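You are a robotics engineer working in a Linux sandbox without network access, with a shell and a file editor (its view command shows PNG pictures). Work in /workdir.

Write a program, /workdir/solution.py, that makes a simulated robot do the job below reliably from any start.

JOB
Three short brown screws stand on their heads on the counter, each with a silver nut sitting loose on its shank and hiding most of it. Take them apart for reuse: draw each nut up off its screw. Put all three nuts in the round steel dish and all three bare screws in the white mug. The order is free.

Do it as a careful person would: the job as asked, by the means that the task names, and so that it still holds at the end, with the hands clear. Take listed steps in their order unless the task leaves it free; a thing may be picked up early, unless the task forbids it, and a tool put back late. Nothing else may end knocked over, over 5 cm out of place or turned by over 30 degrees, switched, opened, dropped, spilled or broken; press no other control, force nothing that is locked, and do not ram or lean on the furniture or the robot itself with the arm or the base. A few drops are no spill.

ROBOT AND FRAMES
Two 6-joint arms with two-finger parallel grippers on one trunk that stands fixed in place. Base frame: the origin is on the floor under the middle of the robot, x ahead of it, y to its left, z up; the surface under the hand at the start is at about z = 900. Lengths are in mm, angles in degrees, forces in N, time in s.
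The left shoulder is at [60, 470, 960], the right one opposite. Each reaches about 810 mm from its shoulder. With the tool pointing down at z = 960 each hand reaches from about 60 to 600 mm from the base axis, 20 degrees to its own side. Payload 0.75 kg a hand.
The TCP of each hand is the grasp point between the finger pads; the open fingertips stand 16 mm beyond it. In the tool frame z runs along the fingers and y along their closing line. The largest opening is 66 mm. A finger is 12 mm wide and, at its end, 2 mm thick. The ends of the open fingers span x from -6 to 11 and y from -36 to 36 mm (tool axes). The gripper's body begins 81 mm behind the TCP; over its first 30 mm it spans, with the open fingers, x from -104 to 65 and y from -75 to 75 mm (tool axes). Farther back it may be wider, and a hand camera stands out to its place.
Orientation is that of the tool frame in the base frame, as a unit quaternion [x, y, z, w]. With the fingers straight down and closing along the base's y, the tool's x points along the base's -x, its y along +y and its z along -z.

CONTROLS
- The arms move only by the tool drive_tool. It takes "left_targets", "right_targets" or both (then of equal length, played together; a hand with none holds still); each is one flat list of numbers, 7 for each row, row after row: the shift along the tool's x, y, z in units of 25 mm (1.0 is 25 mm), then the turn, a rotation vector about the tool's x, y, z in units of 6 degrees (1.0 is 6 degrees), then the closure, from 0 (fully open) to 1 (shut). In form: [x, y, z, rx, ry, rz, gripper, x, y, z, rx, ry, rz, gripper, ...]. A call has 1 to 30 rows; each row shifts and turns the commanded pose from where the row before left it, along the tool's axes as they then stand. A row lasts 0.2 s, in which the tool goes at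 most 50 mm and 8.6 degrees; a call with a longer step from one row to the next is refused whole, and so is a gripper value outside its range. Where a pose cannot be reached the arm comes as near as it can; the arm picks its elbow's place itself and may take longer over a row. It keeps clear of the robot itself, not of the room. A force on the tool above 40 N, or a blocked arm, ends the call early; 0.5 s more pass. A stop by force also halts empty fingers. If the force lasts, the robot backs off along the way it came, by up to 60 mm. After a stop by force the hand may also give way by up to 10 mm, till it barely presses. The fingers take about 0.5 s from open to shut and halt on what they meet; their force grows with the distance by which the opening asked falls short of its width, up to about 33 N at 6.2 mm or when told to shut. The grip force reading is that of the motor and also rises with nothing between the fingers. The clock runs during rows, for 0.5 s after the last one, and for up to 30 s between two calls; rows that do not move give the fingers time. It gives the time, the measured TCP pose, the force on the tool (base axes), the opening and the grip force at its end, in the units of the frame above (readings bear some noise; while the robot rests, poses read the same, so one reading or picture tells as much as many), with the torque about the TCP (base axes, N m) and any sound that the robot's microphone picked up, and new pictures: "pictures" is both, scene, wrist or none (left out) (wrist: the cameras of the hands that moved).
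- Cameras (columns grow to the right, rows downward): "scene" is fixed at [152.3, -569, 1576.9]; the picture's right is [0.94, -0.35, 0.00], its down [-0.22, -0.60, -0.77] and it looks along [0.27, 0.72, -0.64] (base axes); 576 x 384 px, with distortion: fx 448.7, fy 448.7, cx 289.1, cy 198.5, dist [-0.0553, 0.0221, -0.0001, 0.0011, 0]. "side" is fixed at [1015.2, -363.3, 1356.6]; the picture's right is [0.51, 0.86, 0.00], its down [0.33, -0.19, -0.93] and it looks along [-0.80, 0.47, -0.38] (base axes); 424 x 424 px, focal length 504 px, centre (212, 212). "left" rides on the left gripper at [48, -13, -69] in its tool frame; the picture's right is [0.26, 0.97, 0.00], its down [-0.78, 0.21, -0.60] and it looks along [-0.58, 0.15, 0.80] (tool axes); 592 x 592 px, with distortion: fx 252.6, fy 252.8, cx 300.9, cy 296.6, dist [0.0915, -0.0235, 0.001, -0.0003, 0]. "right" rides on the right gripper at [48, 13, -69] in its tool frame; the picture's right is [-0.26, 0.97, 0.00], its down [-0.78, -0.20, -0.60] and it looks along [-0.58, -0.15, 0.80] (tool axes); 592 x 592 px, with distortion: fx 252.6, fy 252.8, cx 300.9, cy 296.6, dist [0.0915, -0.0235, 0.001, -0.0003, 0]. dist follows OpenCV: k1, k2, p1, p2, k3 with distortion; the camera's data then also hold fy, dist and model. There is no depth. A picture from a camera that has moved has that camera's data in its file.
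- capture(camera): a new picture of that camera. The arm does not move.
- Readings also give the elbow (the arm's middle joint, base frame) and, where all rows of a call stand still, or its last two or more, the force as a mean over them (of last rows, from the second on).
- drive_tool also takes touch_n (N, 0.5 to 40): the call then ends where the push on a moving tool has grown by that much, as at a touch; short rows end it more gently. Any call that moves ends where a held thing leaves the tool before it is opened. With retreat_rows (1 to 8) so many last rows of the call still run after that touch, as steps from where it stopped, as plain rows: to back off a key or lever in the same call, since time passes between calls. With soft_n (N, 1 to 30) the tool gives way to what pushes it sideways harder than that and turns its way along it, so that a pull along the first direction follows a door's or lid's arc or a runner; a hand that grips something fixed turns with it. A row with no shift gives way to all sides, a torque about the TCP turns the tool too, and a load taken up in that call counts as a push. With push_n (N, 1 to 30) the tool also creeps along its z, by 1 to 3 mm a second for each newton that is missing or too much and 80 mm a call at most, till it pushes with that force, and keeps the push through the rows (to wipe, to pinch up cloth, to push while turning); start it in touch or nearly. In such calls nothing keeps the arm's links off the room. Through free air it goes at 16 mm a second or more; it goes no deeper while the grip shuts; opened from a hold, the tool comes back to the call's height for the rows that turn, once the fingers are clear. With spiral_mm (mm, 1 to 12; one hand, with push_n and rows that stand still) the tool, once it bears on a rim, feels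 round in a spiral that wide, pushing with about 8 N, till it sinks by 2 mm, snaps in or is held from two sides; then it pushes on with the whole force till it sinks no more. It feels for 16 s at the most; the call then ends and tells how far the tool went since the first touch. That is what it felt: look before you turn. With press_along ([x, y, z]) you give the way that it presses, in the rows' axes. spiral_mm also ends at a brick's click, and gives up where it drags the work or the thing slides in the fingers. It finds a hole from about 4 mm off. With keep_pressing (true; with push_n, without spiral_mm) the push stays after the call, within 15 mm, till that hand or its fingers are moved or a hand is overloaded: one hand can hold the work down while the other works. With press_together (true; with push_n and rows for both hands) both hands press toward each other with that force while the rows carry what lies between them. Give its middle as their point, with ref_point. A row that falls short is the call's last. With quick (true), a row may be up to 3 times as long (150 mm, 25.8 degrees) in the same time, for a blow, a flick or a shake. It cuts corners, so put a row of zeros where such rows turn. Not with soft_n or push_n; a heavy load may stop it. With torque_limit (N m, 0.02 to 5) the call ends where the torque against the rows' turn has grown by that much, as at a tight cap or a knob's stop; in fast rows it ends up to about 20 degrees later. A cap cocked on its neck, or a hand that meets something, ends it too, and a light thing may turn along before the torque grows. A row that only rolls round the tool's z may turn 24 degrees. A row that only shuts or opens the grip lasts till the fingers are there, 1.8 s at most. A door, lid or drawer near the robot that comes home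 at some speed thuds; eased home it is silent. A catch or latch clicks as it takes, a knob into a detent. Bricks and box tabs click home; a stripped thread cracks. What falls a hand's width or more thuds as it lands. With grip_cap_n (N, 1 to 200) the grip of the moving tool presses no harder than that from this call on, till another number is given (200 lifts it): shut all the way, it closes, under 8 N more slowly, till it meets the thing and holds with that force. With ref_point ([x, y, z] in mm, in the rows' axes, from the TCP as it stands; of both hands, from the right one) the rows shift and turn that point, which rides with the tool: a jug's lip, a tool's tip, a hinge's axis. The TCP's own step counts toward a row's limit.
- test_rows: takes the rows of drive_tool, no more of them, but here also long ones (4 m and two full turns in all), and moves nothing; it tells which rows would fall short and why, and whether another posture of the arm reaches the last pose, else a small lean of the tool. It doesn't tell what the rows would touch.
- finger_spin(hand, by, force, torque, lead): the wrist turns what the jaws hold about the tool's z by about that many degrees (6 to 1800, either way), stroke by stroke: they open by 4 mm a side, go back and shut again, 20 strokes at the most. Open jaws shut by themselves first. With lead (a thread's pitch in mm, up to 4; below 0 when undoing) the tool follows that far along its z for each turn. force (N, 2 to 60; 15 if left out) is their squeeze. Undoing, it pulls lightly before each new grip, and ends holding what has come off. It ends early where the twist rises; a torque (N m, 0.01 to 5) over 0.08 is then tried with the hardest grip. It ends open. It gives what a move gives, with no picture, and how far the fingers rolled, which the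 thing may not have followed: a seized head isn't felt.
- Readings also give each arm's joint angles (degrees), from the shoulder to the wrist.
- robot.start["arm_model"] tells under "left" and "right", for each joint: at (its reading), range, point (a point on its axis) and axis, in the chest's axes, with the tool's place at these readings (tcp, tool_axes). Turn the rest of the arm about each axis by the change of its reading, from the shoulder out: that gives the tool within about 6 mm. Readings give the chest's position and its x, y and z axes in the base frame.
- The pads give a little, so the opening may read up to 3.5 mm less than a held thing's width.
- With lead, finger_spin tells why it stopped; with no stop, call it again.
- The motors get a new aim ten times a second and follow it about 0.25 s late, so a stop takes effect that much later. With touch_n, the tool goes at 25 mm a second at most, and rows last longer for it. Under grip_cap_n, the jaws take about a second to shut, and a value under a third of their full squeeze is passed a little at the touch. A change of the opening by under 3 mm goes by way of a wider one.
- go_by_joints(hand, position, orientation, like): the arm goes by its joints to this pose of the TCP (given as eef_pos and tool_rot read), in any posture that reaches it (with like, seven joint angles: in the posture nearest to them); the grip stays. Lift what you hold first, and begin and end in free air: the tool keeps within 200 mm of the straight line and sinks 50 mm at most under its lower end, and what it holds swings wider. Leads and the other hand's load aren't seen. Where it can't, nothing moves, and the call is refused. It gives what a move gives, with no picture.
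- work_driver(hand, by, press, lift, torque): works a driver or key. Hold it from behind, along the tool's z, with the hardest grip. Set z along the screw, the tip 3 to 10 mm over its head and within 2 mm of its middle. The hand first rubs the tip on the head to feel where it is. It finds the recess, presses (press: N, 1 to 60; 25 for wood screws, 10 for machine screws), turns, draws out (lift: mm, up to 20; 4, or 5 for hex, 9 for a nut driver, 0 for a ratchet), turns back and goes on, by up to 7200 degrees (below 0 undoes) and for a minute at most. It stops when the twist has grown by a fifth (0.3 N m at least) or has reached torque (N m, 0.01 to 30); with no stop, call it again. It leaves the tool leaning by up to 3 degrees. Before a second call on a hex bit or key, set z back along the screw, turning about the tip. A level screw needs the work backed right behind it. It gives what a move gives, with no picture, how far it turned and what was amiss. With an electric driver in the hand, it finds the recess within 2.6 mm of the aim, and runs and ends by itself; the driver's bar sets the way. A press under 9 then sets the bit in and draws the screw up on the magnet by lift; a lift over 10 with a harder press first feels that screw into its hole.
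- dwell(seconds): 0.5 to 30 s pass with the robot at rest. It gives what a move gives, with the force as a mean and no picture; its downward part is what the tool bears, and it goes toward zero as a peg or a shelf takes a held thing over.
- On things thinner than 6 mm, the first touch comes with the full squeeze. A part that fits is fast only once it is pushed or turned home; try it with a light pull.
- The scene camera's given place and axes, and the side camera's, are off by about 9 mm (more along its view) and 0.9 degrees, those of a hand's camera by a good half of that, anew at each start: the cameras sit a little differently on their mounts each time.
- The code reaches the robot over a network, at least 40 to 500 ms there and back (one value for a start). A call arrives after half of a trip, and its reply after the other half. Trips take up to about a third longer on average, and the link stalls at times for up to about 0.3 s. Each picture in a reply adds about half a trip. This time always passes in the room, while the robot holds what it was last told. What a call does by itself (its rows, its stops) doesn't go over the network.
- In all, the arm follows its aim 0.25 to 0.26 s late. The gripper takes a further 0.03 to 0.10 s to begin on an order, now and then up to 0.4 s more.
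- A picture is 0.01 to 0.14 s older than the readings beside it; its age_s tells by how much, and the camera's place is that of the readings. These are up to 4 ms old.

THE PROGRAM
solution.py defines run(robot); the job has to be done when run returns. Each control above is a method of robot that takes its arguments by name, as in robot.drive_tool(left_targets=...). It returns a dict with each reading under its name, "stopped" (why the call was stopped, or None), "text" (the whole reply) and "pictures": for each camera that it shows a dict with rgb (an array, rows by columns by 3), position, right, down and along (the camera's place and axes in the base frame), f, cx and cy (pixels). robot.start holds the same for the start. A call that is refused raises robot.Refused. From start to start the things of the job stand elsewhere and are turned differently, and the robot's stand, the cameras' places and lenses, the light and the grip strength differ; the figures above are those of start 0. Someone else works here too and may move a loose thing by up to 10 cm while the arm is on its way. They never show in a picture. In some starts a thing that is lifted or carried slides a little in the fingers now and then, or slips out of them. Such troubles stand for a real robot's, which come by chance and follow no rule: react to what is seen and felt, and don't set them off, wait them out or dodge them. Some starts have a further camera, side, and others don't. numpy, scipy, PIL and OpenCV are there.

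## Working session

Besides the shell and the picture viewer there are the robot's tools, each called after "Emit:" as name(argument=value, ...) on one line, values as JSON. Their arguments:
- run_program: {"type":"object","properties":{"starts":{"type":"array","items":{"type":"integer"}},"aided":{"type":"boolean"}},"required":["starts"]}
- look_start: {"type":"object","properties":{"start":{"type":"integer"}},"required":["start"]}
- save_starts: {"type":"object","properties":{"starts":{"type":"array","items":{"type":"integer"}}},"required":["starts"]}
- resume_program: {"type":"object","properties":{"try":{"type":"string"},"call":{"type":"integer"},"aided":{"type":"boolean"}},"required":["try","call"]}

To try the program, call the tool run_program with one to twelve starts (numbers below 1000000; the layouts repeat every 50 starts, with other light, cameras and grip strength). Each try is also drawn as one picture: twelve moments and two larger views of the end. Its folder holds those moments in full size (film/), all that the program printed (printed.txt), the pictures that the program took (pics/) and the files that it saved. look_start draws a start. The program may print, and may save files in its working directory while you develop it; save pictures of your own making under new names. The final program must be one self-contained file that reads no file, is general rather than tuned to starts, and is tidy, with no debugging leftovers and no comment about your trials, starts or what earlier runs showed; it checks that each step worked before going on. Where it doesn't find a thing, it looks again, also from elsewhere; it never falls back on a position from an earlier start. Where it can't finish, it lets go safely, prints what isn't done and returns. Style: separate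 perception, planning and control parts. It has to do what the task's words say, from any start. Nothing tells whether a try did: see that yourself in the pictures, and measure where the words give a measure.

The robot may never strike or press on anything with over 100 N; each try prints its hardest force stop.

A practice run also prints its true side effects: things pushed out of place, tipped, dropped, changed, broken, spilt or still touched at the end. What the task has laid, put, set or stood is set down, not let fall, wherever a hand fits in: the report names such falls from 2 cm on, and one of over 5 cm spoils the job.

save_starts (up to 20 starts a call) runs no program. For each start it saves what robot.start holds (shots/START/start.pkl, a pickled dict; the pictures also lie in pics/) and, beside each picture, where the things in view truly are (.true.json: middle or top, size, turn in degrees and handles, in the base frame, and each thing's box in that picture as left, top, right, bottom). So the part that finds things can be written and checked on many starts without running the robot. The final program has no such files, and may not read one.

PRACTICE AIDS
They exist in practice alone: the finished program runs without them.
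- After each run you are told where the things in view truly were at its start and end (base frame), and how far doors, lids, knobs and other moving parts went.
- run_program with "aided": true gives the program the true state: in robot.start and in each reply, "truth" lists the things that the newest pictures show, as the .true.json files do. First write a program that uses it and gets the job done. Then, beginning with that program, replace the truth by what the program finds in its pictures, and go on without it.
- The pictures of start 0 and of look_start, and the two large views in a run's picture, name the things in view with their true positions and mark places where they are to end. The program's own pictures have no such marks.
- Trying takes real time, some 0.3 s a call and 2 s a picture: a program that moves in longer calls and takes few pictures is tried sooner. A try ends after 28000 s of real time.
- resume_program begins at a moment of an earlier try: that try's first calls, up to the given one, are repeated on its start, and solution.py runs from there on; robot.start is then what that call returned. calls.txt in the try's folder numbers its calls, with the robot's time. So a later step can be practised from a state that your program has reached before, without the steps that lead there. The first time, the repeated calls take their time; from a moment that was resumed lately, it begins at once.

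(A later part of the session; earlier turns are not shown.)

```bash
cd /workdir && ls src && wc -l src/* && cat src/00_head* src/10_geometry* src/20_view*
```

```text
00_head.py
10_geometry.py
20_view.py
25_parts.py
30_find.py
35_atlas.py
40_plan.py
50_arm.py
60_job.py
dev_log.py
   79 src/00_head.py
  123 src/10_geometry.py
  118 src/20_view.py
  124 src/25_parts.py
  106 src/30_find.py
  142 src/35_atlas.py
  216 src/40_plan.py
  129 src/50_arm.py
  292 src/60_job.py
   70 src/dev_log.py
 1399 total
"""Draws three nuts off their screws; the nuts go into the dish, the screws into the mug.

Lengths are in mm and angles in degrees, in the robot's base frame unless said otherwise.
"""
from contextlib import suppress
from copy import copy
from dataclasses import dataclass, field
from functools import cache, cached_property

import cv2
import numpy as np
from numpy.linalg import norm
from scipy.optimize import least_squares
from scipy.spatial.transform import Rotation

UP = np.array([0.0, 0.0, 1.0])
COUNTER = 900.0
ZONE_X, ZONE_Y, CELL = (150, 740), (-480, 480), 2.0  # the part of the room that is mapped from above
SHADOW_DEPTH = 0.5  # the logarithm of how much darker the counter is in the shade
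GOOD_FIT = 0.45

PINCH = np.array([3.5, 0.0, 17.5])  # the middle of the fingertips, in the tool frame
FULL_OPENING = 66.0
FINGER_LENGTH = 97.0
STRETCH_MARGIN = 12.0
TRAVEL_HEIGHT = 115.0

NUT_WIDTH, NUT_HEIGHT, HOLE_RADIUS = 16.2, 8.0, 3.8
HEAD_RADIUS, HEAD_HEIGHT, BRIM_HEIGHT = 10.1, 6.0, 4.5
SHANK_WIDTH, SCREW_LENGTH, LYING_SLANT = 5.0, 22.0, 27.0
MUG_RADIUS, MUG_BAND, MUG_BORE, MUG_HEIGHT, MUG_FLOOR = 43.0, 39.8, 38.0, 80.0, 4.0
HANDLE_WIDTH, HANDLE_DIRECTIONS = 14.0, np.arange(0, 360, 4.0)
DISH_RADIUS, DISH_BORE, DISH_HEIGHT, DISH_FLOOR = 74.0, 62.3, 42.0, 14.0
VESSELS = ("mug", "dish")
VESSEL_FOR = {"nut": "dish", "screw": "mug"}
LONGEST_FALL = 47.0
SETS = 3


@dataclass(frozen=True)
class Shape:
    """How a thing shows in a picture."""
    width: float  # of its main outline
    height: float  # of that outline over its foot
    period: float  # the turn after which it looks the same; 0 if it is round


SHAPES = {
    "stack": Shape(NUT_WIDTH, 12.0, 60),
    "nut": Shape(NUT_WIDTH, NUT_HEIGHT, 60),
    "nut on edge": Shape(NUT_WIDTH, NUT_WIDTH / 2, 180),
    "screw": Shape(2 * HEAD_RADIUS, BRIM_HEIGHT, 0),
    "lying screw": Shape(2 * HEAD_RADIUS, 8.0, 360),
    "mug": Shape(2 * MUG_RADIUS, MUG_HEIGHT - 1.5, 0),
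    "dish": Shape(2 * DISH_RADIUS, DISH_HEIGHT - 1.0, 0),
}


@dataclass(frozen=True)
class Hold:
    """How a part is taken."""
    takes: str
    height: float  # of the fingertips over the part's foot
    opening: float  # on the way down
    widths: tuple  # the least and most that the opening reads with the part held
    yaw: float = 0.0  # of the hand from the part's own
    yaw_step: float = 15.0
    rolls: tuple = (0,)


HOLDS = {
    "stack": Hold("nut", 8.2, 32, (13.5, 18.3), 30, 60),
    "nut": Hold("nut", 2.0, 32, (13.5, 18.5), 30, 60),
    "nut on edge": Hold("nut", 6.0, 28, (6.0, 9.0), 90, 180, (0, -10, 10, -20, 20)),
    "screw": Hold("screw", 11.0, 26, (2.8, 6.0)),
    "lying screw": Hold("screw", 4.0, 36, (17.0, 22.0), 0, 180, (0, -10, 10, -20, 20)),
}


# ---------------------------------------------------------------- geometry

def turn(rotvec):
    return Rotation.from_rotvec(rotvec, degrees=True).as_matrix()


def turn_of(matrix):
    return Rotation.from_matrix(matrix).as_rotvec(degrees=True)


def frame(x, y, z):
    """The rotation nearest to three rounded axes."""
    u, _, vt = np.linalg.svd(np.array([x, y, z], float).T)
    return u @ vt


def unit(v):
    return v / (norm(v, axis=-1, keepdims=True) + 1e-12)


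def wrap(angle, period=360.0):
    return (angle + period / 2) % period - period / 2


def heading(angle):
    a = np.radians(angle)
    return np.stack([np.cos(a), np.sin(a), np.zeros_like(a)], -1)


def bearing(v):
    return np.degrees(np.arctan2(v[1], v[0]))


def above(place, height):
    """The point at a height over the counter, straight above or below a place."""
    return np.array([place[0], place[1], COUNTER + height])


def apart(a, b):
    return norm(np.asarray(a)[..., :2] - np.asarray(b)[..., :2], axis=-1)


def circle(radius, height, count):
    return radius * heading(np.arange(count) * 360 / count) + height * UP


def lattice(*axes):
    return np.stack(np.meshgrid(*axes, indexing="ij"), -1)


def attitude(yaw, pitch=0.0, roll=0.0):
    """Fingers down and closing across the yaw; pitch swings the tips ahead, roll to the left."""
    angles = np.stack(np.broadcast_arrays(yaw, roll, 180 - pitch), -1)
    return Rotation.from_euler("ZXY", angles, degrees=True).as_matrix()


def hand_yaw(rot):
    return bearing(rot[:, 1]) - 90


def finger_outline(opening, length=70.0):
    """Points round each finger's cross-sections, in tool axes from the pinch point."""
    return np.array([[(x, side * (opening / 2 + y), -d)
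                      for d in np.arange(0, length, 4.0)
                      for x in np.linspace(-5 - 0.36 * d, 5 + 0.22 * d, 3)
                      for y in (0, 2 + 0.44 * d)] for side in (-1, 1)])


class Chain:
    """Kinematics of one arm, from its joint angles to the pinch point between the fingertips."""

    def __init__(self, start, side):
        model = start["arm_model"][side]
        chest = np.array(start["chest position"])
        self.live = [i for i, axis in enumerate(model["axis"]) if np.any(axis)]
        self.zero = np.array(model["at"])[self.live]
        self.limits = np.array(model["range"])[self.live]
        self.points = np.array(model["point"])[self.live] + chest
        self.axes = unit(np.array(model["axis"])[self.live])
        self.tool = frame(*model["tool_axes"])
        self.tip = np.array(model["tcp"]) + chest + self.tool @ PINCH
        self.shoulder, elbow, wrist = self.points[[1, 2, 4]]
        self.hand_length = norm(self.tip - wrist)
        self.stretch = norm(elbow - self.shoulder) + norm(wrist - elbow) - STRETCH_MARGIN

    def frames(self, joints):
        """Pinch point, tool axes, and each joint's axis with a point on it."""
        rot, shift, axes, points = np.eye(3), np.zeros(3), [], []
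        for axis, point, step in zip(self.axes, self.points, turn(self.axes * (joints - self.zero)[:, None])):
            axes.append(rot @ axis)
            points.append(rot @ point + shift)
            shift = shift + rot @ (point - step @ point)
            rot = rot @ step
        return rot @ self.tip + shift, rot @ self.tool, np.array(axes), np.array(points)

    def pose(self, joints):
        return self.frames(joints)[:2]

    def solve(self, tip, rot, joints):
        """The joint angles near the given ones that reach a pose."""
        joints = np.array(joints, float)
        for _ in range(30):
            at, axes_now, axes, points = self.frames(joints)
            miss = np.r_[tip - at, 200 * np.radians(turn_of(rot @ axes_now.T))]
            if norm(miss) < 0.01:
                break
            jac = np.r_[np.cross(axes, at - points).T, 200 * axes.T]
            step = np.degrees(np.linalg.solve(jac.T @ jac + np.eye(6), jac.T @ miss))
            joints += step * min(1.0, 15 / abs(step).max())
        return joints

    def slack(self, tip, rot):
        """How much farther the wrist could go before the elbow comes close to straight."""
        return self.stretch - norm(tip - self.hand_length * rot[..., 2] - self.shoulder, axis=-1)

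    def lean(self, tip, rot):
        """The attitude, tilted about the fingertips towards the shoulder as far as the reach asks."""
        step = turn(2 * unit(np.cross(tip - self.shoulder, UP)))
        while self.slack(tip, rot) < 0 and rot[2, 2] < -0.4:
            rot = step @ rot
        return rot


# -------------------------------------------------------------- perception

def sample(image, pixels):
    """Bilinear values of an image at an array of (column, row) places."""
    flat = pixels.reshape(-1, 2).astype(np.float32)
    padded = np.zeros((-(-len(flat) // 512) * 512, 2), np.float32)
    padded[:len(flat)] = flat
    values = cv2.remap(image, padded.reshape(-1, 512, 2), None, cv2.INTER_LINEAR, borderMode=cv2.BORDER_REPLICATE)
    return values.reshape(len(padded), -1)[:len(flat)].reshape(pixels.shape[:-1] + image.shape[2:])


def blur(image, sigma):
    return cv2.GaussianBlur(image, (0, 0), sigma)


class View:
    """A picture with its camera's pose. `clear` marks the pixels that the fingers don't cover."""

    def __init__(self, picture):
        self.rgb = np.asarray(picture["rgb"], np.float32)
        self.focal = np.array([picture["f"], picture.get("fy", picture["f"])])
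        self.centre = np.array([picture["cx"], picture["cy"]])
        self.dist = np.array(picture.get("dist", np.zeros(5)), float)
        self.origin = np.array(picture["position"], float)
        self.axes = frame(picture["right"], picture["down"], picture["along"])
        self.clear = np.zeros(self.rgb.shape[:2], np.float32)
        self.clear[3:-3, 3:-3] = 1

    @cached_property
    def tones(self):
        """Brightness and blueness on a logarithmic scale, where exposure and colour cast only add a constant."""
        logs = np.log(blur(self.rgb, 0.8) + 12)
        return np.dstack([logs.mean(2), logs[..., 2] - logs[..., 0]])

    @cached_property
    def slopes(self):
        """Relative change per pixel of brightness and of blueness, along columns and rows."""
        sharp, soft = blur(self.rgb, 0.7), blur(self.rgb, 6) + 5
        planes = sharp.mean(2), 1.5 * (sharp[..., 2] - sharp[..., 0] * soft[..., 2] / soft[..., 0])
        return np.dstack([np.gradient(plane, axis=axis) / (soft.mean(2) + 20) for plane in planes for axis in (1, 0)])

    def pixels(self, local):
        """Where points given in the camera's axes appear; those far out of view land off the picture."""
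        depth = np.maximum(local[..., 2], 0.55 * norm(local[..., :2], axis=-1) + 1e-6)
        x, y = local[..., 0] / depth, local[..., 1] / depth
        k1, k2, p1, p2, k3 = self.dist
        r2 = x * x + y * y
        gain = 1 + r2 * (k1 + r2 * (k2 + r2 * k3))
        bent = np.stack([x * gain + 2 * p1 * x * y + p2 * (r2 + 2 * x * x),
                         y * gain + 2 * p2 * x * y + p1 * (r2 + 2 * y * y)], -1)
        return np.where((depth > local[..., 2])[..., None], 10 * bent, bent) * self.focal + self.centre

    def project(self, points):
        return self.pixels((points - self.origin) @ self.axes)

    def shows(self, pixels):
        return sample(self.clear, pixels) > 0.99

    def from_above(self, height):
        """The picture laid out on a level grid: its points, their tones and whether they are in view."""
        grid = lattice(np.arange(*ZONE_X, CELL), np.arange(*ZONE_Y, CELL), [COUNTER + height])[:, :, 0]
        pixels = self.project(grid)
        steep = apart(grid, self.origin) < 3 * (self.origin[2] - COUNTER - height)
        return grid, sample(self.tones, pixels), self.shows(pixels) & steep

    def without(self, points):
        """The same view with the pixels of a convex body left out."""
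        view, hull = copy(self), cv2.convexHull(self.project(points).round().astype(np.int32))
        view.clear = cv2.polylines(cv2.fillConvexPoly(self.clear.copy(), hull, 0), [hull], True, 0, 4)
        return view


def finger_edges(opening, count):
    """Points along the three outline edges at each fingertip, in tool axes from the pinch point."""
    ends = np.array([[(-3.5, 0, 0), (3.5, 0, 0)],
                     [(-19.46, 4.04, -40), (-5.70, 0.20, -2)],
                     [(5.38, 2.40, -2), (9.39, 11.25, -22)]])
    edges = np.linspace(ends[:, 0], ends[:, 1], count, axis=1) + [0, opening / 2 - 0.08, 0]
    return np.concatenate([edges, edges[:, ::-1] * [1, -1, 1]])


def fit_mount(view, opening, origin, axes):
    """The hand camera's true place and axes on the tool, from the fingers' outline; None if it isn't seen."""
    def outline(edges, error):
        pixels = view.pixels((edges - origin - axes @ error[:3]) @ axes @ turn(error[3:]))
        along = unit(np.gradient(pixels, axis=1))
        return pixels.reshape(-1, 2), (along[..., ::-1] * [1, -1]).reshape(-1, 2)

    grey = view.rgb.mean(2)
    edges = finger_edges(opening, 3)
    outward = outline(edges, np.zeros(6))[1]
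    shifts = lattice(np.arange(-14, 15.0), np.arange(-14, 15.0), np.arange(-30, 31.0, 2)).reshape(-1, 3)
    pixels = view.pixels((edges.reshape(-1, 3) - origin) @ axes - shifts[:, None])
    soft = blur(np.minimum(grey, 110), 2)
    contrast = (sample(soft, pixels + 3 * outward) - sample(soft, pixels - 3 * outward)).sum(1)
    error = np.r_[shifts[contrast.argmax()], 0, 0, 0]
    edges = finger_edges(opening, 10)
    spread = np.array([4, 4, 8, 0.35, 0.35, 0.35])
    for span in (7, 4, 3):
        pixels, outward = outline(edges, error)
        steps = np.arange(-span, span + 0.1, 0.25)
        across = pixels[:, None] + outward[:, None] * steps[:, None]
        rise = sample(grey, across + outward[:, None]) - sample(grey, across - outward[:, None])
        peak = rise.max(1, keepdims=True)
        weight = np.maximum(rise - peak / 2, 1e-6) * (abs(steps - steps[rise.argmax(1), None]) < 2.5)
        seen = pixels + outward * (weight @ steps / weight.sum(1))[:, None]
        sharp = peak[:, 0] > 12

        def misfit(e):
            return np.r_[((outline(edges, e)[0] - seen) * outward).sum(1)[sharp] / 0.25, e / spread]

        fit = least_squares(misfit, error, loss="soft_l1", f_scale=2.0)
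        error = fit.x
    if (abs(fit.fun[:-6]) < 2).sum() < 0.85 * len(seen):
        return None
    return origin + axes @ error[:3], axes @ turn(error[3:])
```

```bash
cd /workdir && cat src/25_parts* src/30_find*
```

```text
def edge_support(view, points, tangents, dark_inside):
    """How well (0 to 1) the picture shows an edge at each point, and whether the point is in view."""
    pixels = view.project(points)
    along = unit(view.project(points + 0.2 * tangents) - pixels)
    slope = sample(view.slopes, pixels)
    across = slope[..., 1::2] * along[..., :1] - slope[..., 0::2] * along[..., 1:]
    lengthwise = slope[..., 0::2] * along[..., :1] + slope[..., 1::2] * along[..., 1:]
    strength = np.where(dark_inside & (across[..., 0] < 0), 0, norm(across, axis=-1))
    strength = np.maximum(strength - 0.7 * norm(lengthwise, axis=-1), 0)
    return strength / (strength + 0.06), sample(view.clear, pixels) > 0.99


def ring_edge(radius, height, count):
    return circle(radius, height, count), np.cross(UP, circle(1, 0, count))


def nut_edges(eye, base):
    """The edges of a nut's top and hole and of the flats that face the eye, in its own frame."""
    faces = heading(np.repeat(np.arange(6) * 60.0, 5))
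    along = np.cross(UP, faces)
    reach = np.tile(np.linspace(-3.9, 3.9, 5), 6)[:, None]
    hexagon, chamfer = NUT_WIDTH / 2 * faces + reach * along + base * UP, 0.03 * reach ** 2 * UP
    facing = faces @ eye > 0.15
    edges = [(hexagon + NUT_HEIGHT * UP - chamfer, along, False), ((hexagon + chamfer)[facing], along[facing], False)]
    if eye[2] > 0.35:
        hole, round_hole = ring_edge(HOLE_RADIUS, base + NUT_HEIGHT, 18)
        shown = (unit(hole[:, :2]) @ unit(eye[:2]) > -0.3) | (base == 0)
        edges.append((hole[shown], round_hole[shown], True))
    if eye[2] < 0.7:
        corners = NUT_WIDTH / np.sqrt(3) * heading(np.arange(30, 360, 60.0))
        heights = (base + np.linspace(2, NUT_HEIGHT - 2, 4))[:, None]
        for corner in corners[np.argsort(corners @ np.cross(UP, eye))[[0, -1]]]:
            edges.append((corner + heights * UP, UP + 0 * heights, False))
    return edges


def screw_edges(eye):
    """The outline of a bare screw, in its own frame: the rim of its head and the sides of its shank."""
    rim, round_rim = ring_edge(HEAD_RADIUS, BRIM_HEIGHT, 30)
    side = unit(np.cross(UP, eye))
    shank_end = SCREW_LENGTH * norm(eye[:2]) / max(abs(eye[2]), 1e-3)
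    shown = (abs(rim @ side) > 3.5) | (rim @ eye * eye[2] > 0) | (shank_end < HEAD_RADIUS - 1)
    edges = [(rim[shown], round_rim[shown] * np.sign(eye[2]), True)]
    heights = np.linspace(7, 19, 7)
    heights = heights[heights / SCREW_LENGTH * shank_end > HEAD_RADIUS + 1][:, None]
    for sign in (1, -1):
        edges.append((heights * UP + sign * SHANK_WIDTH / 2 * side, sign * UP + 0 * heights, True))
    return edges


def stack_edges(eye):
    rim, round_rim = ring_edge(HEAD_RADIUS, BRIM_HEIGHT, 30)
    shown = norm((rim + eye / eye[2] * np.array([6, 10, 14])[:, None, None])[..., :2], axis=-1).min(0) > 9.8
    return nut_edges(eye, HEAD_HEIGHT) + [(rim[shown], round_rim[shown], True)]


def mug_edges():
    inner, round_inner = ring_edge(MUG_BAND, SHAPES["mug"].height, 48)
    return [(*ring_edge(MUG_RADIUS, SHAPES["mug"].height, 48), True), (inner, -round_inner, True)]


def dish_edges(eye):
    floor, round_floor = ring_edge(DISH_BORE, DISH_FLOOR, 32)
    shown = norm((floor + eye / eye[2] * (DISH_HEIGHT - DISH_FLOOR))[:, :2], axis=1) < DISH_RADIUS
    return [(*ring_edge(DISH_RADIUS, SHAPES["dish"].height, 64), False), (floor[shown], round_floor[shown], False)]


def model_edges(kind, yaw, eye):
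    """A thing's visible edges, from the middle of its foot: points, tangents, and whether it's dark inside."""
    axes, origin = turn([0, 0, yaw]), np.zeros(3)
    if kind == "lying screw":
        axes = axes @ turn([0, 90 + LYING_SLANT, 0])
        origin = HEAD_RADIUS * np.cos(np.radians(LYING_SLANT)) * UP - BRIM_HEIGHT * axes[:, 2]
        edges = screw_edges(eye @ axes)
    elif kind == "nut on edge":
        axes = axes @ turn([0, np.copysign(90, eye @ axes[:, 0]), 0])
        origin = NUT_WIDTH / 2 * UP - NUT_HEIGHT / 2 * axes[:, 2]
        edges = nut_edges(eye @ axes, 0.0)
    elif kind == "nut":
        edges = nut_edges(eye @ axes, 0.0)
    elif kind == "mug":
        edges = mug_edges()
    else:
        edges = {"stack": stack_edges, "screw": screw_edges, "dish": dish_edges}[kind](eye @ axes)
    return (origin + np.vstack([edge[0] for edge in edges]) @ axes.T, np.vstack([edge[1] for edge in edges]) @ axes.T,
            np.concatenate([np.full(len(edge[0]), edge[2]) for edge in edges]))


@dataclass
class Sighting:
    kind: str
    place: np.ndarray  # the middle of the thing's foot
    yaw: float
    score: float  # how well the edges that are in view fit
    share: float  # of the edges that is in view
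    view: View

    @property
    def good(self):
        return self.score > GOOD_FIT and self.share > (0.3 if self.kind in VESSELS else 0.6)


def fit_model(view, kind, near, span):
    """Fits a thing's edges within `span` of a place; its distance from the camera follows from its size."""
    shape = SHAPES[kind]
    distance = norm(view.origin - near - shape.height * UP)
    pixel = distance / view.focal[0]
    place, yaw, step = near, 0.0, max(0.7, 0.8 * pixel)
    sideways, fine = np.arange(-span, span + step, step), np.arange(-2, 3.0)
    for turn_step, depth_step in ((None, 2.5 * (kind in VESSELS)), (None, 2), (None, 2), (3, 1.5), (2, 0.8), (1, 0.4)):
        eye, ray = unit(view.origin - place), unit(view.origin - place - shape.height * UP)
        places = place + lattice(sideways, sideways, np.unique(fine * depth_step)).reshape(-1, 3) @ [[1, 0, 0], [0, 1, 0], ray]
        yaws = yaw + (np.arange(0, shape.period or 1, 10.0) if not (turn_step and shape.period) else turn_step * fine[1:4])
        fits = [edge_support(view, places[:, None] + points, tangents, dark)
                for points, tangents, dark in (model_edges(kind, each, eye) for each in yaws)]
        merits = np.array([np.where(shown, support, 0.2).mean(1) for support, shown in fits])
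        i, j = np.unravel_index(merits.argmax(), merits.shape)
        place, yaw, step = places[j], yaws[i], 0.6 * step
        sideways = fine * step
    support, shown = (values[j] for values in fits[i])
    swelling = 1.1 * pixel / shape.width  # blur widens an outline by about a pixel
    return Sighting(kind, place - swelling * distance * ray, yaw, support[shown].sum() / max(shown.sum(), 1), shown.mean(), view)


def kernel_polar(radius):
    reach = np.arange(-np.ceil(radius / CELL), np.ceil(radius / CELL) + 1) * CELL
    x, y = np.meshgrid(reach, reach, indexing="ij")
    return np.hypot(x, y), np.arctan2(y, x)


def correlate(image, kernel):
    return cv2.filter2D(image.astype(np.float32), -1, kernel.astype(np.float32), borderType=cv2.BORDER_CONSTANT)


def rim_in_view(view, kind, place):
    return (sample(view.clear, view.project(place + circle(SHAPES[kind].width / 2, SHAPES[kind].height, 36))) > 0.99).mean()


def vessel_cover(view, kind, place, margin):
    """The pixels that a vessel's body takes up."""
    radius, height = SHAPES[kind].width / 2 + margin, SHAPES[kind].height
    return view.silhouette(place + np.vstack([circle(radius, 0, 24), circle(radius, height, 24)]))


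def likely_feet(view, kind, covered):
    """Places at which the mug or the dish may stand, from circles of about its size in a picture."""
    shape = SHAPES[kind]
    grid, tones, shown = view.from_above(shape.height, covered)
    along_x, along_y = np.gradient(blur(tones, 0.6), axis=(0, 1))
    doubled = ((along_x + 1j * along_y) ** 2).sum(2)  # twice the angle, so that an edge's sign doesn't count
    edges = shown * doubled / (abs(doubled) + 0.04 ** 2)
    circles = []
    for scale in np.arange(0.86, 1.15, 3.0 / shape.width):
        radii, angles = kernel_polar(scale * shape.width / 2 + 3)
        ring = np.maximum(1 - abs(radii - scale * (shape.width / 2 - 1)) / 3, 0)
        ring /= ring.sum()
        match = correlate(edges.real, ring * np.cos(2 * angles)) + correlate(edges.imag, ring * np.sin(2 * angles))
        middle = grid.reshape(-1, 3)[match.argmax()]
        circles.append((match.max(), middle, view.origin + (middle - view.origin) / scale - shape.height * UP))
    circles.sort(key=lambda found: -found[0])
    return [foot for i, (_, middle, foot) in enumerate(circles)
            if sum(apart(middle, other[1]) < 5 for other in circles[:i]) < 2][:5]


def band_contrast(view, place):
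    """How much darker and how much bluer than the enamel inside it the band on the mug's rim is."""
    band, enamel = (sample(view.tones, view.project(place + circle(radius, SHAPES["mug"].height, 72)))
                    for radius in ((MUG_RADIUS + MUG_BAND) / 2, MUG_BAND - 4))
    shown = sample(view.clear, view.project(place + circle(MUG_BAND, SHAPES["mug"].height, 72))) > 0.99
    return np.median((band - enamel)[shown], axis=0) * [-1, 1]


def find_vessels(view, known):
    """Sightings of the mug and of the dish, where enough of their rims is in view."""
    found, covered = {}, np.zeros_like(view.clear)
    for kind in VESSELS:
        fits = [fit_model(view, kind, foot, 3) for foot in likely_feet(view, kind, covered)]
        fits += [fit_model(view, kind, known[kind].place, 8)] if kind in known else []
        fits = [fit for fit in fits if fit.good and fit.share > 0.5
                and abs(fit.place[2] - COUNTER) < 8 + 0.06 * norm(fit.place - view.origin)
                and (kind == "dish" or all(band_contrast(view, fit.place) > (0.15, -0.01)))]
        if fits:
            found[kind] = max(fits, key=lambda fit: fit.score)
            covered += vessel_cover(view, kind, found[kind].place, 3)
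    return found


def bare_directions(view, place):
    """The directions round the mug in which only wood shows where the pale handle would be."""
    radii, heights = lattice(np.arange(54, 73, 3.0), np.arange(48, 69, 5.0)).reshape(-1, 2).T
    pixels = view.project(place + heading(HANDLE_DIRECTIONS)[:, None] * radii[:, None] + UP * heights[:, None])
    shown = sample(view.clear - vessel_cover(view, "mug", place, 3), pixels) > 0.99
    blue = sample(view.tones, pixels)[..., 1]
    wood = np.percentile(blue[shown], 25) if shown.any() else -np.inf
    return (shown.mean(1) > 0.5) & ((shown & (blue > wood + 0.15)).sum(1) < 0.1 * shown.sum(1))


def find_blobs(view, covered):
    """Places where something of the size of a nut or screw stands out from a plain ground, with its contrast."""
    grid, tones, shown = view.from_above(6.0, covered)
    ground = np.dstack([cv2.medianBlur(np.clip(40 * tones[..., i] + zero, 0, 255).astype(np.uint8), 21) / 40 - zero / 40
                        for i, zero in enumerate((0, 128))])
    odd = np.minimum(norm((tones - ground) * [1, 1.5], axis=2), 0.7)
    radii, angles = kernel_polar(30)

    def mean(image, mask, least):
        count = correlate(shown, mask)
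        return np.where(count > least * mask.sum(), correlate(image * shown, mask) / np.maximum(count, 1), np.nan)

    sectors = [(radii > 21) & (radii < 30) & (abs(wrap(np.degrees(angles) - a)) < 25) for a in range(0, 360, 45)]
    odds, lights, blues = ([mean(image, sector, 0.3) for sector in sectors] for image in (odd, *tones.transpose(2, 0, 1)))
    clutter = np.fmax.reduce([*odds, np.fmax.reduce(lights) - np.fmin.reduce(lights) - SHADOW_DEPTH,
                              np.fmax.reduce(blues) - np.fmin.reduce(blues) - 0.2])
    contrast = np.nan_to_num(mean(odd, radii < 9, 0.7) - clutter)
    contrast[correlate(view.from_above(6.0, 0)[2], radii < 24) < 0.93 * (radii < 24).sum()] = 0
    peaks = (contrast > 0.15) & (contrast == cv2.dilate(contrast, np.ones((15, 15))))
    return list(zip(grid[peaks] - 6.0 * UP, contrast[peaks]))


def find_counter_edge(view):
    """The x at which the wood ends at the counter's metal front edge; None if that isn't in view."""
    grid, tones, shown = view.from_above(0.0, 0)
    blue = cv2.blur(tones[..., 1], (3, 3))
    step = np.clip((blue[:-4] - blue[4:]) / 0.15 - 0.7, 0, 1) * (shown[:-4] & shown[4:])
    x, y = grid[2:-2, :, 0], grid[2:-2, :, 1] - view.origin[1]
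    lines = np.arange(ZONE_X[0], 400, CELL)
    lengths = np.max([np.histogram(x + slope * y, lines, weights=step * CELL)[0] for slope in np.linspace(-0.1, 0.1, 21)], axis=0)
    return lines[lengths.argmax()] if lengths.max() > 60 else None
```

```bash
cd /workdir && cat src/35_atlas* src/40_plan*
```

```text
@dataclass(eq=False)
class Track:
    """The sightings of one thing while it stays where it is."""
    place: np.ndarray
    rows: list = field(default_factory=list)


class Atlas:
    """Fuses sightings into the places of things and, with them, into the errors of the joint readings."""

    OFFSET_SPREAD = np.array([0.6, 0.8, 0.8, 2.0, 2.0, 2.0])
    HEIGHT_SPREAD = 2.0

    def __init__(self, arms):
        self.arms = arms
        self.tracks = []
        self.offsets = np.zeros(12)

    def add(self, sighting, track=None):
        """Adds a sighting to a track, or opens a new one if there is none or the thing has moved."""
        rows = self.equations(sighting)
        if track is not None:
            track.rows.append(rows)
            self.solve()
            if norm(rows @ np.r_[track.place, self.offsets, -1]) < 7:
                return track
            track.rows.pop()
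        self.tracks.append(Track(sighting.place, [rows]))
        self.solve()
        return self.tracks[-1]

    def equations(self, sighting):
        """Three weighted linear equations in the thing's place and the twelve joint offsets."""
        view, shape = sighting.view, SHAPES[sighting.kind]
        seen = sighting.place + shape.height * UP
        distance, ray = norm(seen - view.origin), unit(seen - view.origin)
        sideways = 0.15 + 1.2 * (distance / 200) ** 2 + shape.width / 150
        deep = 0.3 + sideways + 0.4 * distance ** 2 / view.focal[0] / shape.width
        _, _, axes, points = view.arm.chain.frames(view.joints + view.offsets)
        drift = np.radians(np.cross(axes, seen - points)).T
        rows = np.zeros((3, 16))
        rows[:, :3] = np.eye(3)
        first = 3 + 6 * self.arms.index(view.arm)
        rows[:, first:first + 6] = -drift
        rows[:, 15] = sighting.place - drift @ view.offsets
        return (np.eye(3) / sideways + np.outer(ray, ray) * (1 / deep - 1 / sideways)) @ rows

    def solve(self):
        on_counter = np.r_[UP, np.zeros(12), COUNTER] / self.HEIGHT_SPREAD
        systems = [np.vstack(track.rows + [on_counter]) for track in self.tracks]
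        weights = [np.ones(len(system)) for system in systems]
        prior = np.diag(np.tile(self.OFFSET_SPREAD, 2) ** -2)
        for _ in range(8):
            normals = [system.T @ (system * weight[:, None]) for system, weight in zip(systems, weights)]
            gains = [np.linalg.solve(normal[:3, :3], normal[:3, 3:]) for normal in normals]
            shared = sum(normal[3:, 3:] - normal[3:, :3] @ gain for normal, gain in zip(normals, gains))
            self.offsets = np.linalg.solve(shared[:12, :12] + prior, shared[:12, 12])
            for i, (track, gain) in enumerate(zip(self.tracks, gains)):
                track.place = gain @ np.r_[-self.offsets, 1]
                weights[i] = 1 / (1 + (systems[i] @ np.r_[track.place, self.offsets, -1] / 2.5) ** 2)
        for arm, own in zip(self.arms, self.offsets.reshape(2, 6)):
            arm.offsets = own


@dataclass(eq=False)
class Part:
    """A nut, a screw or a stack of both that is still to be put away."""
    kind: str
    place: np.ndarray
    yaw: float = None
    relayed: bool = False
    setbacks: int = 0


class Scene:
    """What is known of the counter and the things on it."""

    def __init__(self, arms):
        self.atlas = Atlas(arms)
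        self.vessels = {}
        self.handle = np.ones(len(HANDLE_DIRECTIONS), bool)  # where the mug's handle may be
        self.edge = 200.0
        self.parts = []
        self.stored = {kind: [] for kind in VESSELS}  # what is in each vessel, as places from its middle
        self.dismissed = []

    @property
    def done(self):
        return all(len(contents) == SETS for contents in self.stored.values())

    def dismiss(self, part):
        self.parts.remove(part)
        self.dismissed.append(part.place)

    def missing(self, piece, besides=None):
        """How many nuts or screws are neither stored nor accounted for on the counter."""
        known = sum(part.kind == "stack" or HOLDS[part.kind].takes == piece for part in self.parts if part is not besides)
        return SETS - len(self.stored[VESSEL_FOR[piece]]) - known

    def note_vessels(self, view):
        """Updates the vessels' places from a picture and returns those that it shows."""
        sightings = find_vessels(view, self.vessels)
        if "mug" in sightings:
            taken = ~bare_directions(view, sightings["mug"].place)
            self.handle = self.handle & taken if (self.handle & taken).sum() > 1 else taken
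        for kind, sighting in sightings.items():
            self.vessels[kind] = self.atlas.add(sighting, self.vessels.get(kind))
        view.arm.place_view(view)
        return set(sightings)

    def blobs(self, view, besides=None):
        """The places and contrasts of blobs on the counter that no other known thing accounts for."""
        covered = sum(vessel_cover(view, kind, track.place, 4) for kind, track in self.vessels.items())
        others = [part.place for part in self.parts if part is not besides]
        return [(place, contrast) for place, contrast in find_blobs(view, covered) if place[0] > self.edge and not any(
            apart(place, other) < min(25, apart(place, besides.place) if besides else 25) for other in others)]

    def note_survey(self, views):
        """Takes the counter's edge from a round of pictures, and its likeliest blobs for the missing parts."""
        for view in views:
            view.arm.place_view(view)
        edges = [edge for edge in map(find_counter_edge, views) if edge]
        self.edge = np.median(edges) if edges else self.edge
        blobs = [(place, contrast * (300 / norm(place - view.origin)) ** 3)
                 for view in views for place, contrast in self.blobs(view)]
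        while blobs and max(map(self.missing, VESSEL_FOR)) > 0:
            places, weights = map(np.array, zip(*blobs))
            near = (apart(places[:, None], places) < 30) * weights
            doubts = sum(apart(places, place) < 25 for place in self.dismissed)
            best = near[(near.sum(1) * 0.1 ** doubts).argmax()]
            wanted = [piece for piece in VESSEL_FOR if self.missing(piece) > 0]
            self.parts.append(Part("stack" if len(wanted) > 1 else wanted[0], best @ places / best.sum()))
            blobs = [blob for blob, weight in zip(blobs, best) if not weight]

    def identify(self, view, part, near, span):
        """The best fit near a place among the kinds that the part can be; None if none fits well."""
        free = {piece for piece in VESSEL_FOR if self.missing(piece, part) > 0}
        kinds = [kind for kind, hold in HOLDS.items() if (len(free) > 1 if kind == "stack" else hold.takes in free)]
        fits = [fit_model(view, kind, near, span) for kind in kinds]
        return max((fit for fit in fits if fit.good), key=lambda fit: fit.score + 0.1 * (fit.kind == part.kind), default=None)


# ---------------------------------------------------------------- planning

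@dataclass
class Pose:
    tip: np.ndarray
    rot: np.ndarray
    cost: float = 0.0
    anchor: np.ndarray = None  # the place of the vessel that the pose was planned for

    def back(self, distance):
        return self.tip - distance * self.rot[:, 2]

    def back_to(self, height):
        """The point at a height over the counter from which the fingers come in along their own line."""
        return self.back((self.tip[2] - COUNTER - height) / self.rot[2, 2])


@dataclass
class Load:
    """A part in the fingers."""
    kind: str
    width: float
    foot: np.ndarray  # in tool axes from the pinch point
    axes: np.ndarray  # the base's axes in tool axes, as they were when it was taken

    @cached_property
    def outline(self):
        radius = NUT_WIDTH / np.sqrt(3) if HOLDS[self.kind].takes == "nut" else HEAD_RADIUS + 0.5
        return self.foot + np.vstack([circle(radius, 0, 10), circle(radius, NUT_HEIGHT, 10)]) @ self.axes.T

    @property
    def release_opening(self):
        return round(self.width) + 4

    @property
    def vessel(self):
        return VESSEL_FOR[HOLDS[self.kind].takes]

    def overhang(self, rot):
        """How far the part's lowest point is below the fingertips."""
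        return -(self.outline @ rot[2]).min()


def usual_load(piece):
    return Load(piece, np.mean(HOLDS[piece].widths), HOLDS[piece].height * UP, attitude(0).T)


@cache
def hand_outline(opening):
    """Points on the fingers and on the gripper's body, in tool axes from the pinch point."""
    rail = lattice([-25, -10, 5, 20], np.linspace(-77, 77, 13), [-FINGER_LENGTH, -125])
    camera = lattice([34, 48, 62], np.linspace(-28, 28, 5), [-85, -105, -125])
    corners = lattice([41], [-52, 52], [-FINGER_LENGTH, -125])
    box = lattice(np.linspace(-108, -40, 5), np.linspace(-40, 40, 5), [-115])
    wrist = lattice([45], np.linspace(-40, 40, 5), np.arange(-140, -220, -15))
    return np.vstack([group.reshape(-1, 3) for group in (finger_outline(opening, 82), rail, camera, corners, box, wrist)])


def obstacles(scene, besides=None):
    """Everything that stands on the counter, as upright rings: x, y, radius, height and half thickness."""
    mug, dish = (scene.vessels[kind].place for kind in VESSELS)
    rings = [(*mug[:2], (MUG_RADIUS + MUG_BORE) / 2, mug[2] + MUG_HEIGHT, (MUG_RADIUS - MUG_BORE) / 2),
             (*dish[:2], DISH_RADIUS - 3, dish[2] + DISH_HEIGHT, 4),
             (*dish[:2], DISH_BORE + 4, dish[2] + (DISH_FLOOR + DISH_HEIGHT) / 2, 4)]
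    rings += [(*(mug + radius * out)[:2], 0, mug[2] + height, 8)
              for out in heading(HANDLE_DIRECTIONS[scene.handle]) for radius, height in ((54, 73), (67, 68))]
    rings += [(*(dish + spot)[:2], 6, dish[2] + DISH_FLOOR + NUT_HEIGHT, 4) for spot in scene.stored["dish"]]
    rings += [(*part.place[:2], 0, COUNTER + SCREW_LENGTH, 12) for part in scene.parts if part is not besides]
    return np.array(rings)


def clearance(points, rings):
    sideways = apart(points[:, None], rings) - rings[:, 2]
    over = np.maximum(points[:, 2:] - rings[:, 3] + rings[:, 4], 0)
    return (np.hypot(sideways, over) - rings[:, 4]).min()


def best_pose(chain, poses, outline, rings, least, ample, lift=0.0):
    """The cheapest pose within reach that keeps `least` clear of everything; less than `ample` costs extra."""
    best = None
    for pose in sorted(poses, key=lambda pose: pose.cost):
        if best and pose.cost >= best.cost:
            break
        slack = chain.slack(np.array([pose.tip, pose.tip + lift * UP, pose.back(25)]), pose.rot).min()
        if slack < 0:
            continue
        room = clearance(pose.tip + outline @ pose.rot.T, rings)
        pose.cost += 2 * max(ample - room, 0) + max(10 - slack, 0)
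        if room >= least and (best is None or pose.cost < best.cost):
            best = pose
    return best


def attitudes(chain, place, turns, pitches, rolls=(0,)):
    """Attitudes turned from the arm's own bearing of a place, each with how awkward it is."""
    aside, pitch, roll = lattice(turns, pitches, rolls).reshape(-1, 3).T
    return zip(attitude(bearing(place - chain.shoulder) + aside, pitch, roll), 0.12 * abs(aside) + abs(pitch) + 1.5 * abs(roll))


def plan_grasp(chain, part, rings, least=1.5):
    """The pose that takes a part, with the camera's view of it free."""
    hold = HOLDS[part.kind]
    turns = np.arange(-90, 91, 15.0)
    if part.yaw is not None and SHAPES[part.kind].period:
        turns = wrap(part.yaw + hold.yaw - bearing(part.place - chain.shoulder) + np.arange(0, 180, hold.yaw_step), 180)
    poses = [Pose(part.place + grasp_height(hold, rot) * UP, rot, cost)
             for rot, cost in attitudes(chain, part.place, turns, range(-20, 41, 4), hold.rolls)]
    outline = np.vstack([hand_outline(hold.opening), np.linspace([14, 0, -4], [48, 0, -80], 12)])
    return best_pose(chain, poses, outline, rings, least, 15, lift=25 * (part.kind == "stack"))


def refine_grasp(grasp, part):
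    """The same grasp, brought to the part's newest place and turn."""
    hold, rot = HOLDS[part.kind], grasp.rot
    if SHAPES[part.kind].period:
        rot = turn(np.clip(wrap(part.yaw + hold.yaw - hand_yaw(rot), hold.yaw_step), -10, 10) * UP) @ rot
    return Pose(part.place + grasp_height(hold, rot) * UP, rot)


def grasp_height(hold, rot):
    return hold.height + 3.5 * abs(rot[2, 0]) + 0.35 * hold.opening * abs(rot[2, 1])


def plan_into_dish(chain, load, dish, rings):
    spots = np.vstack([circle(0, 0, 1), circle(18, 0, 6), circle(30, 0, 12), circle(41, 0, 16)])
    poses = [Pose(dish + spot + (DISH_FLOOR + load.overhang(rot) + 2) * UP, rot, cost, dish)
             for rot, cost in attitudes(chain, dish, (0, -25, 25, -50, 50), range(0, 41, 5)) for spot in spots]
    return best_pose(chain, poses, np.vstack([hand_outline(load.release_opening + 3), load.outline]), rings, 6, 14)


def plan_into_mug(chain, load, mug, rings, stored):
    """The pose that brings the part as near to a free spot on the mug's floor as the fingers' width allows."""
    poses = []
    shifts, depths = lattice(np.arange(-12, 7, 3.0), np.arange(18, 50, 2.0)).reshape(-1, 2, 1).transpose(1, 0, 2)
    for rot, cost in attitudes(chain, mug, (0, -30, 30), range(-15, 56, 5), (0, -7, 7, -14, 14)):
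        tips = mug + MUG_HEIGHT * UP - shifts * unit(rot[:, 0] * [1, 1, 0]) + depths * rot[:, 2]
        feet = tips + rot @ load.foot - mug
        falls = feet[:, 2] - MUG_FLOOR
        crowding = np.maximum(12 - norm(feet[:, :2], axis=1), 0) + sum(np.maximum(20 - apart(feet, spot), 0) for spot in stored)
        costs = 0.05 * cost + 0.6 * crowding + 2 * np.maximum(falls - 15, 0)
        poses += [Pose(tips[i], rot, costs[i], mug) for i in np.flatnonzero((falls < LONGEST_FALL) & (chain.slack(tips, rot) > 0))]
    return best_pose(chain, poses, np.vstack([hand_outline(load.release_opening), load.outline]), rings, 3.5, 6)


def plan_storing(chain, load, scene):
    """The pose that sets a part down in its vessel; None if this arm can't."""
    place, rings = scene.vessels[load.vessel].place, obstacles(scene)
    if load.vessel == "dish":
        return plan_into_dish(chain, load, place, rings)
    return plan_into_mug(chain, load, place, rings, scene.stored["mug"])


def plan_setting_down(chain, load, spot, rings):
    poses = [Pose(spot + (load.overhang(rot) + 1.5) * UP, rot, cost)
             for rot, cost in attitudes(chain, spot, (0, -15, 15, -30, 30, -50, 50), range(0, 46, 5))]
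    return best_pose(chain, poses, np.vstack([hand_outline(load.release_opening + 6), load.outline]), rings, 6, 15)


def plan_relay(giver, taker, load, scene):
    """Where one arm can set a part down on the counter for another to take it; None if there's no such place."""
    rings, best = obstacles(scene), None
    spots = lattice(np.arange(scene.edge + 24, 620, 12), np.arange(-216, 217, 12.0), [COUNTER]).reshape(-1, 3)
    for kind, track in scene.vessels.items():
        spots = spots[apart(spots, track.place) > SHAPES[kind].width / 2 + 25]
    tilts = [np.maximum(apart(spots, chain.shoulder) - 565, 0) / 4 for chain in (giver, taker)]
    risks = np.maximum(scene.edge + 80 - spots[:, 0], 0) / 2
    for bound, risk, spot in sorted(zip(tilts[0] / 2 + tilts[1] + risks, risks, spots), key=lambda entry: entry[0]):
        if bound > (best.cost - 5 if best else 90):
            break
        give = plan_setting_down(giver, load, spot, rings)
        take = give and plan_grasp(taker, set_down_part(load, give), rings, least=6)
        if take and (best is None or give.cost / 2 + take.cost + risk < best.cost):
            best = Pose(give.tip, give.rot, give.cost / 2 + take.cost + risk)
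    return best


def set_down_part(load, pose):
    """The part as it will stand after it is let go in a pose."""
    return Part(load.kind, above(pose.tip + pose.rot @ load.foot, 0), hand_yaw(pose.rot) - HOLDS[load.kind].yaw, True)


def plan_route(chain, start, goal, scene, load):
    """Waypoints that keep a carried part from passing over the wrong vessel or near the counter's edge."""
    shunned = next(kind for kind in VESSELS if kind != load.vessel)
    centre, radius = scene.vessels[shunned].place, SHAPES[shunned].width / 2 + 35
    vias = lattice(np.arange(scene.edge + 40, 640, 15), np.arange(-330, 331, 15.0), [max(start[2], goal[2])]).reshape(-1, 3)
    vias = np.vstack([(start + goal) / 2, vias[apart(vias, chain.shoulder) < 640]])
    paths = np.concatenate([np.linspace(start, vias, 20), np.linspace(vias, goal, 20)])
    length = apart(vias, start) + apart(vias, goal)
    costs = length * (1 + np.maximum(radius - apart(paths, centre), 0).mean(0) / 2)
    return [goal] if costs[0] < costs.min() + 20 else [vias[costs.argmin()], goal]


def viewpoint(arm, place, distance):
    """The pose from which the hand's camera has a place in the middle of its free field."""
    for pitch in range(0, 50, 4):
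        rot = attitude(bearing(place - arm.chain.shoulder), pitch)
        tip = place - rot @ (arm.mount[0] + distance * unit(np.array([-0.14, 0, 1])))
        tip[2] = max(tip[2], COUNTER + TRAVEL_HEIGHT)
        if arm.chain.slack(tip, rot) > 10:
            break
    return Pose(tip, rot)


def survey_poses(side, round_number):
    """High poses that cover one half of the counter; the rounds look from different places in turn."""
    rounds = (((330, 330, 0, 5), (420, 300, 0, 27), (430, 120, 0, 27), (310, 110, 0, 0)),
              ((250, 260, 0, -5), (470, 230, -10, 25), (410, 50, -35, 25), (290, 20, -45, 10)))
    return [Pose(np.array([x, side * y, COUNTER + 230 - 50 * (round_number % 2)]), attitude(side * yaw, pitch))
            for x, y, yaw, pitch in rounds[round_number % 2]]


def parking_pose(side):
    return Pose(np.array([320, side * 380, COUNTER + 245]), attitude(0, 8))
```

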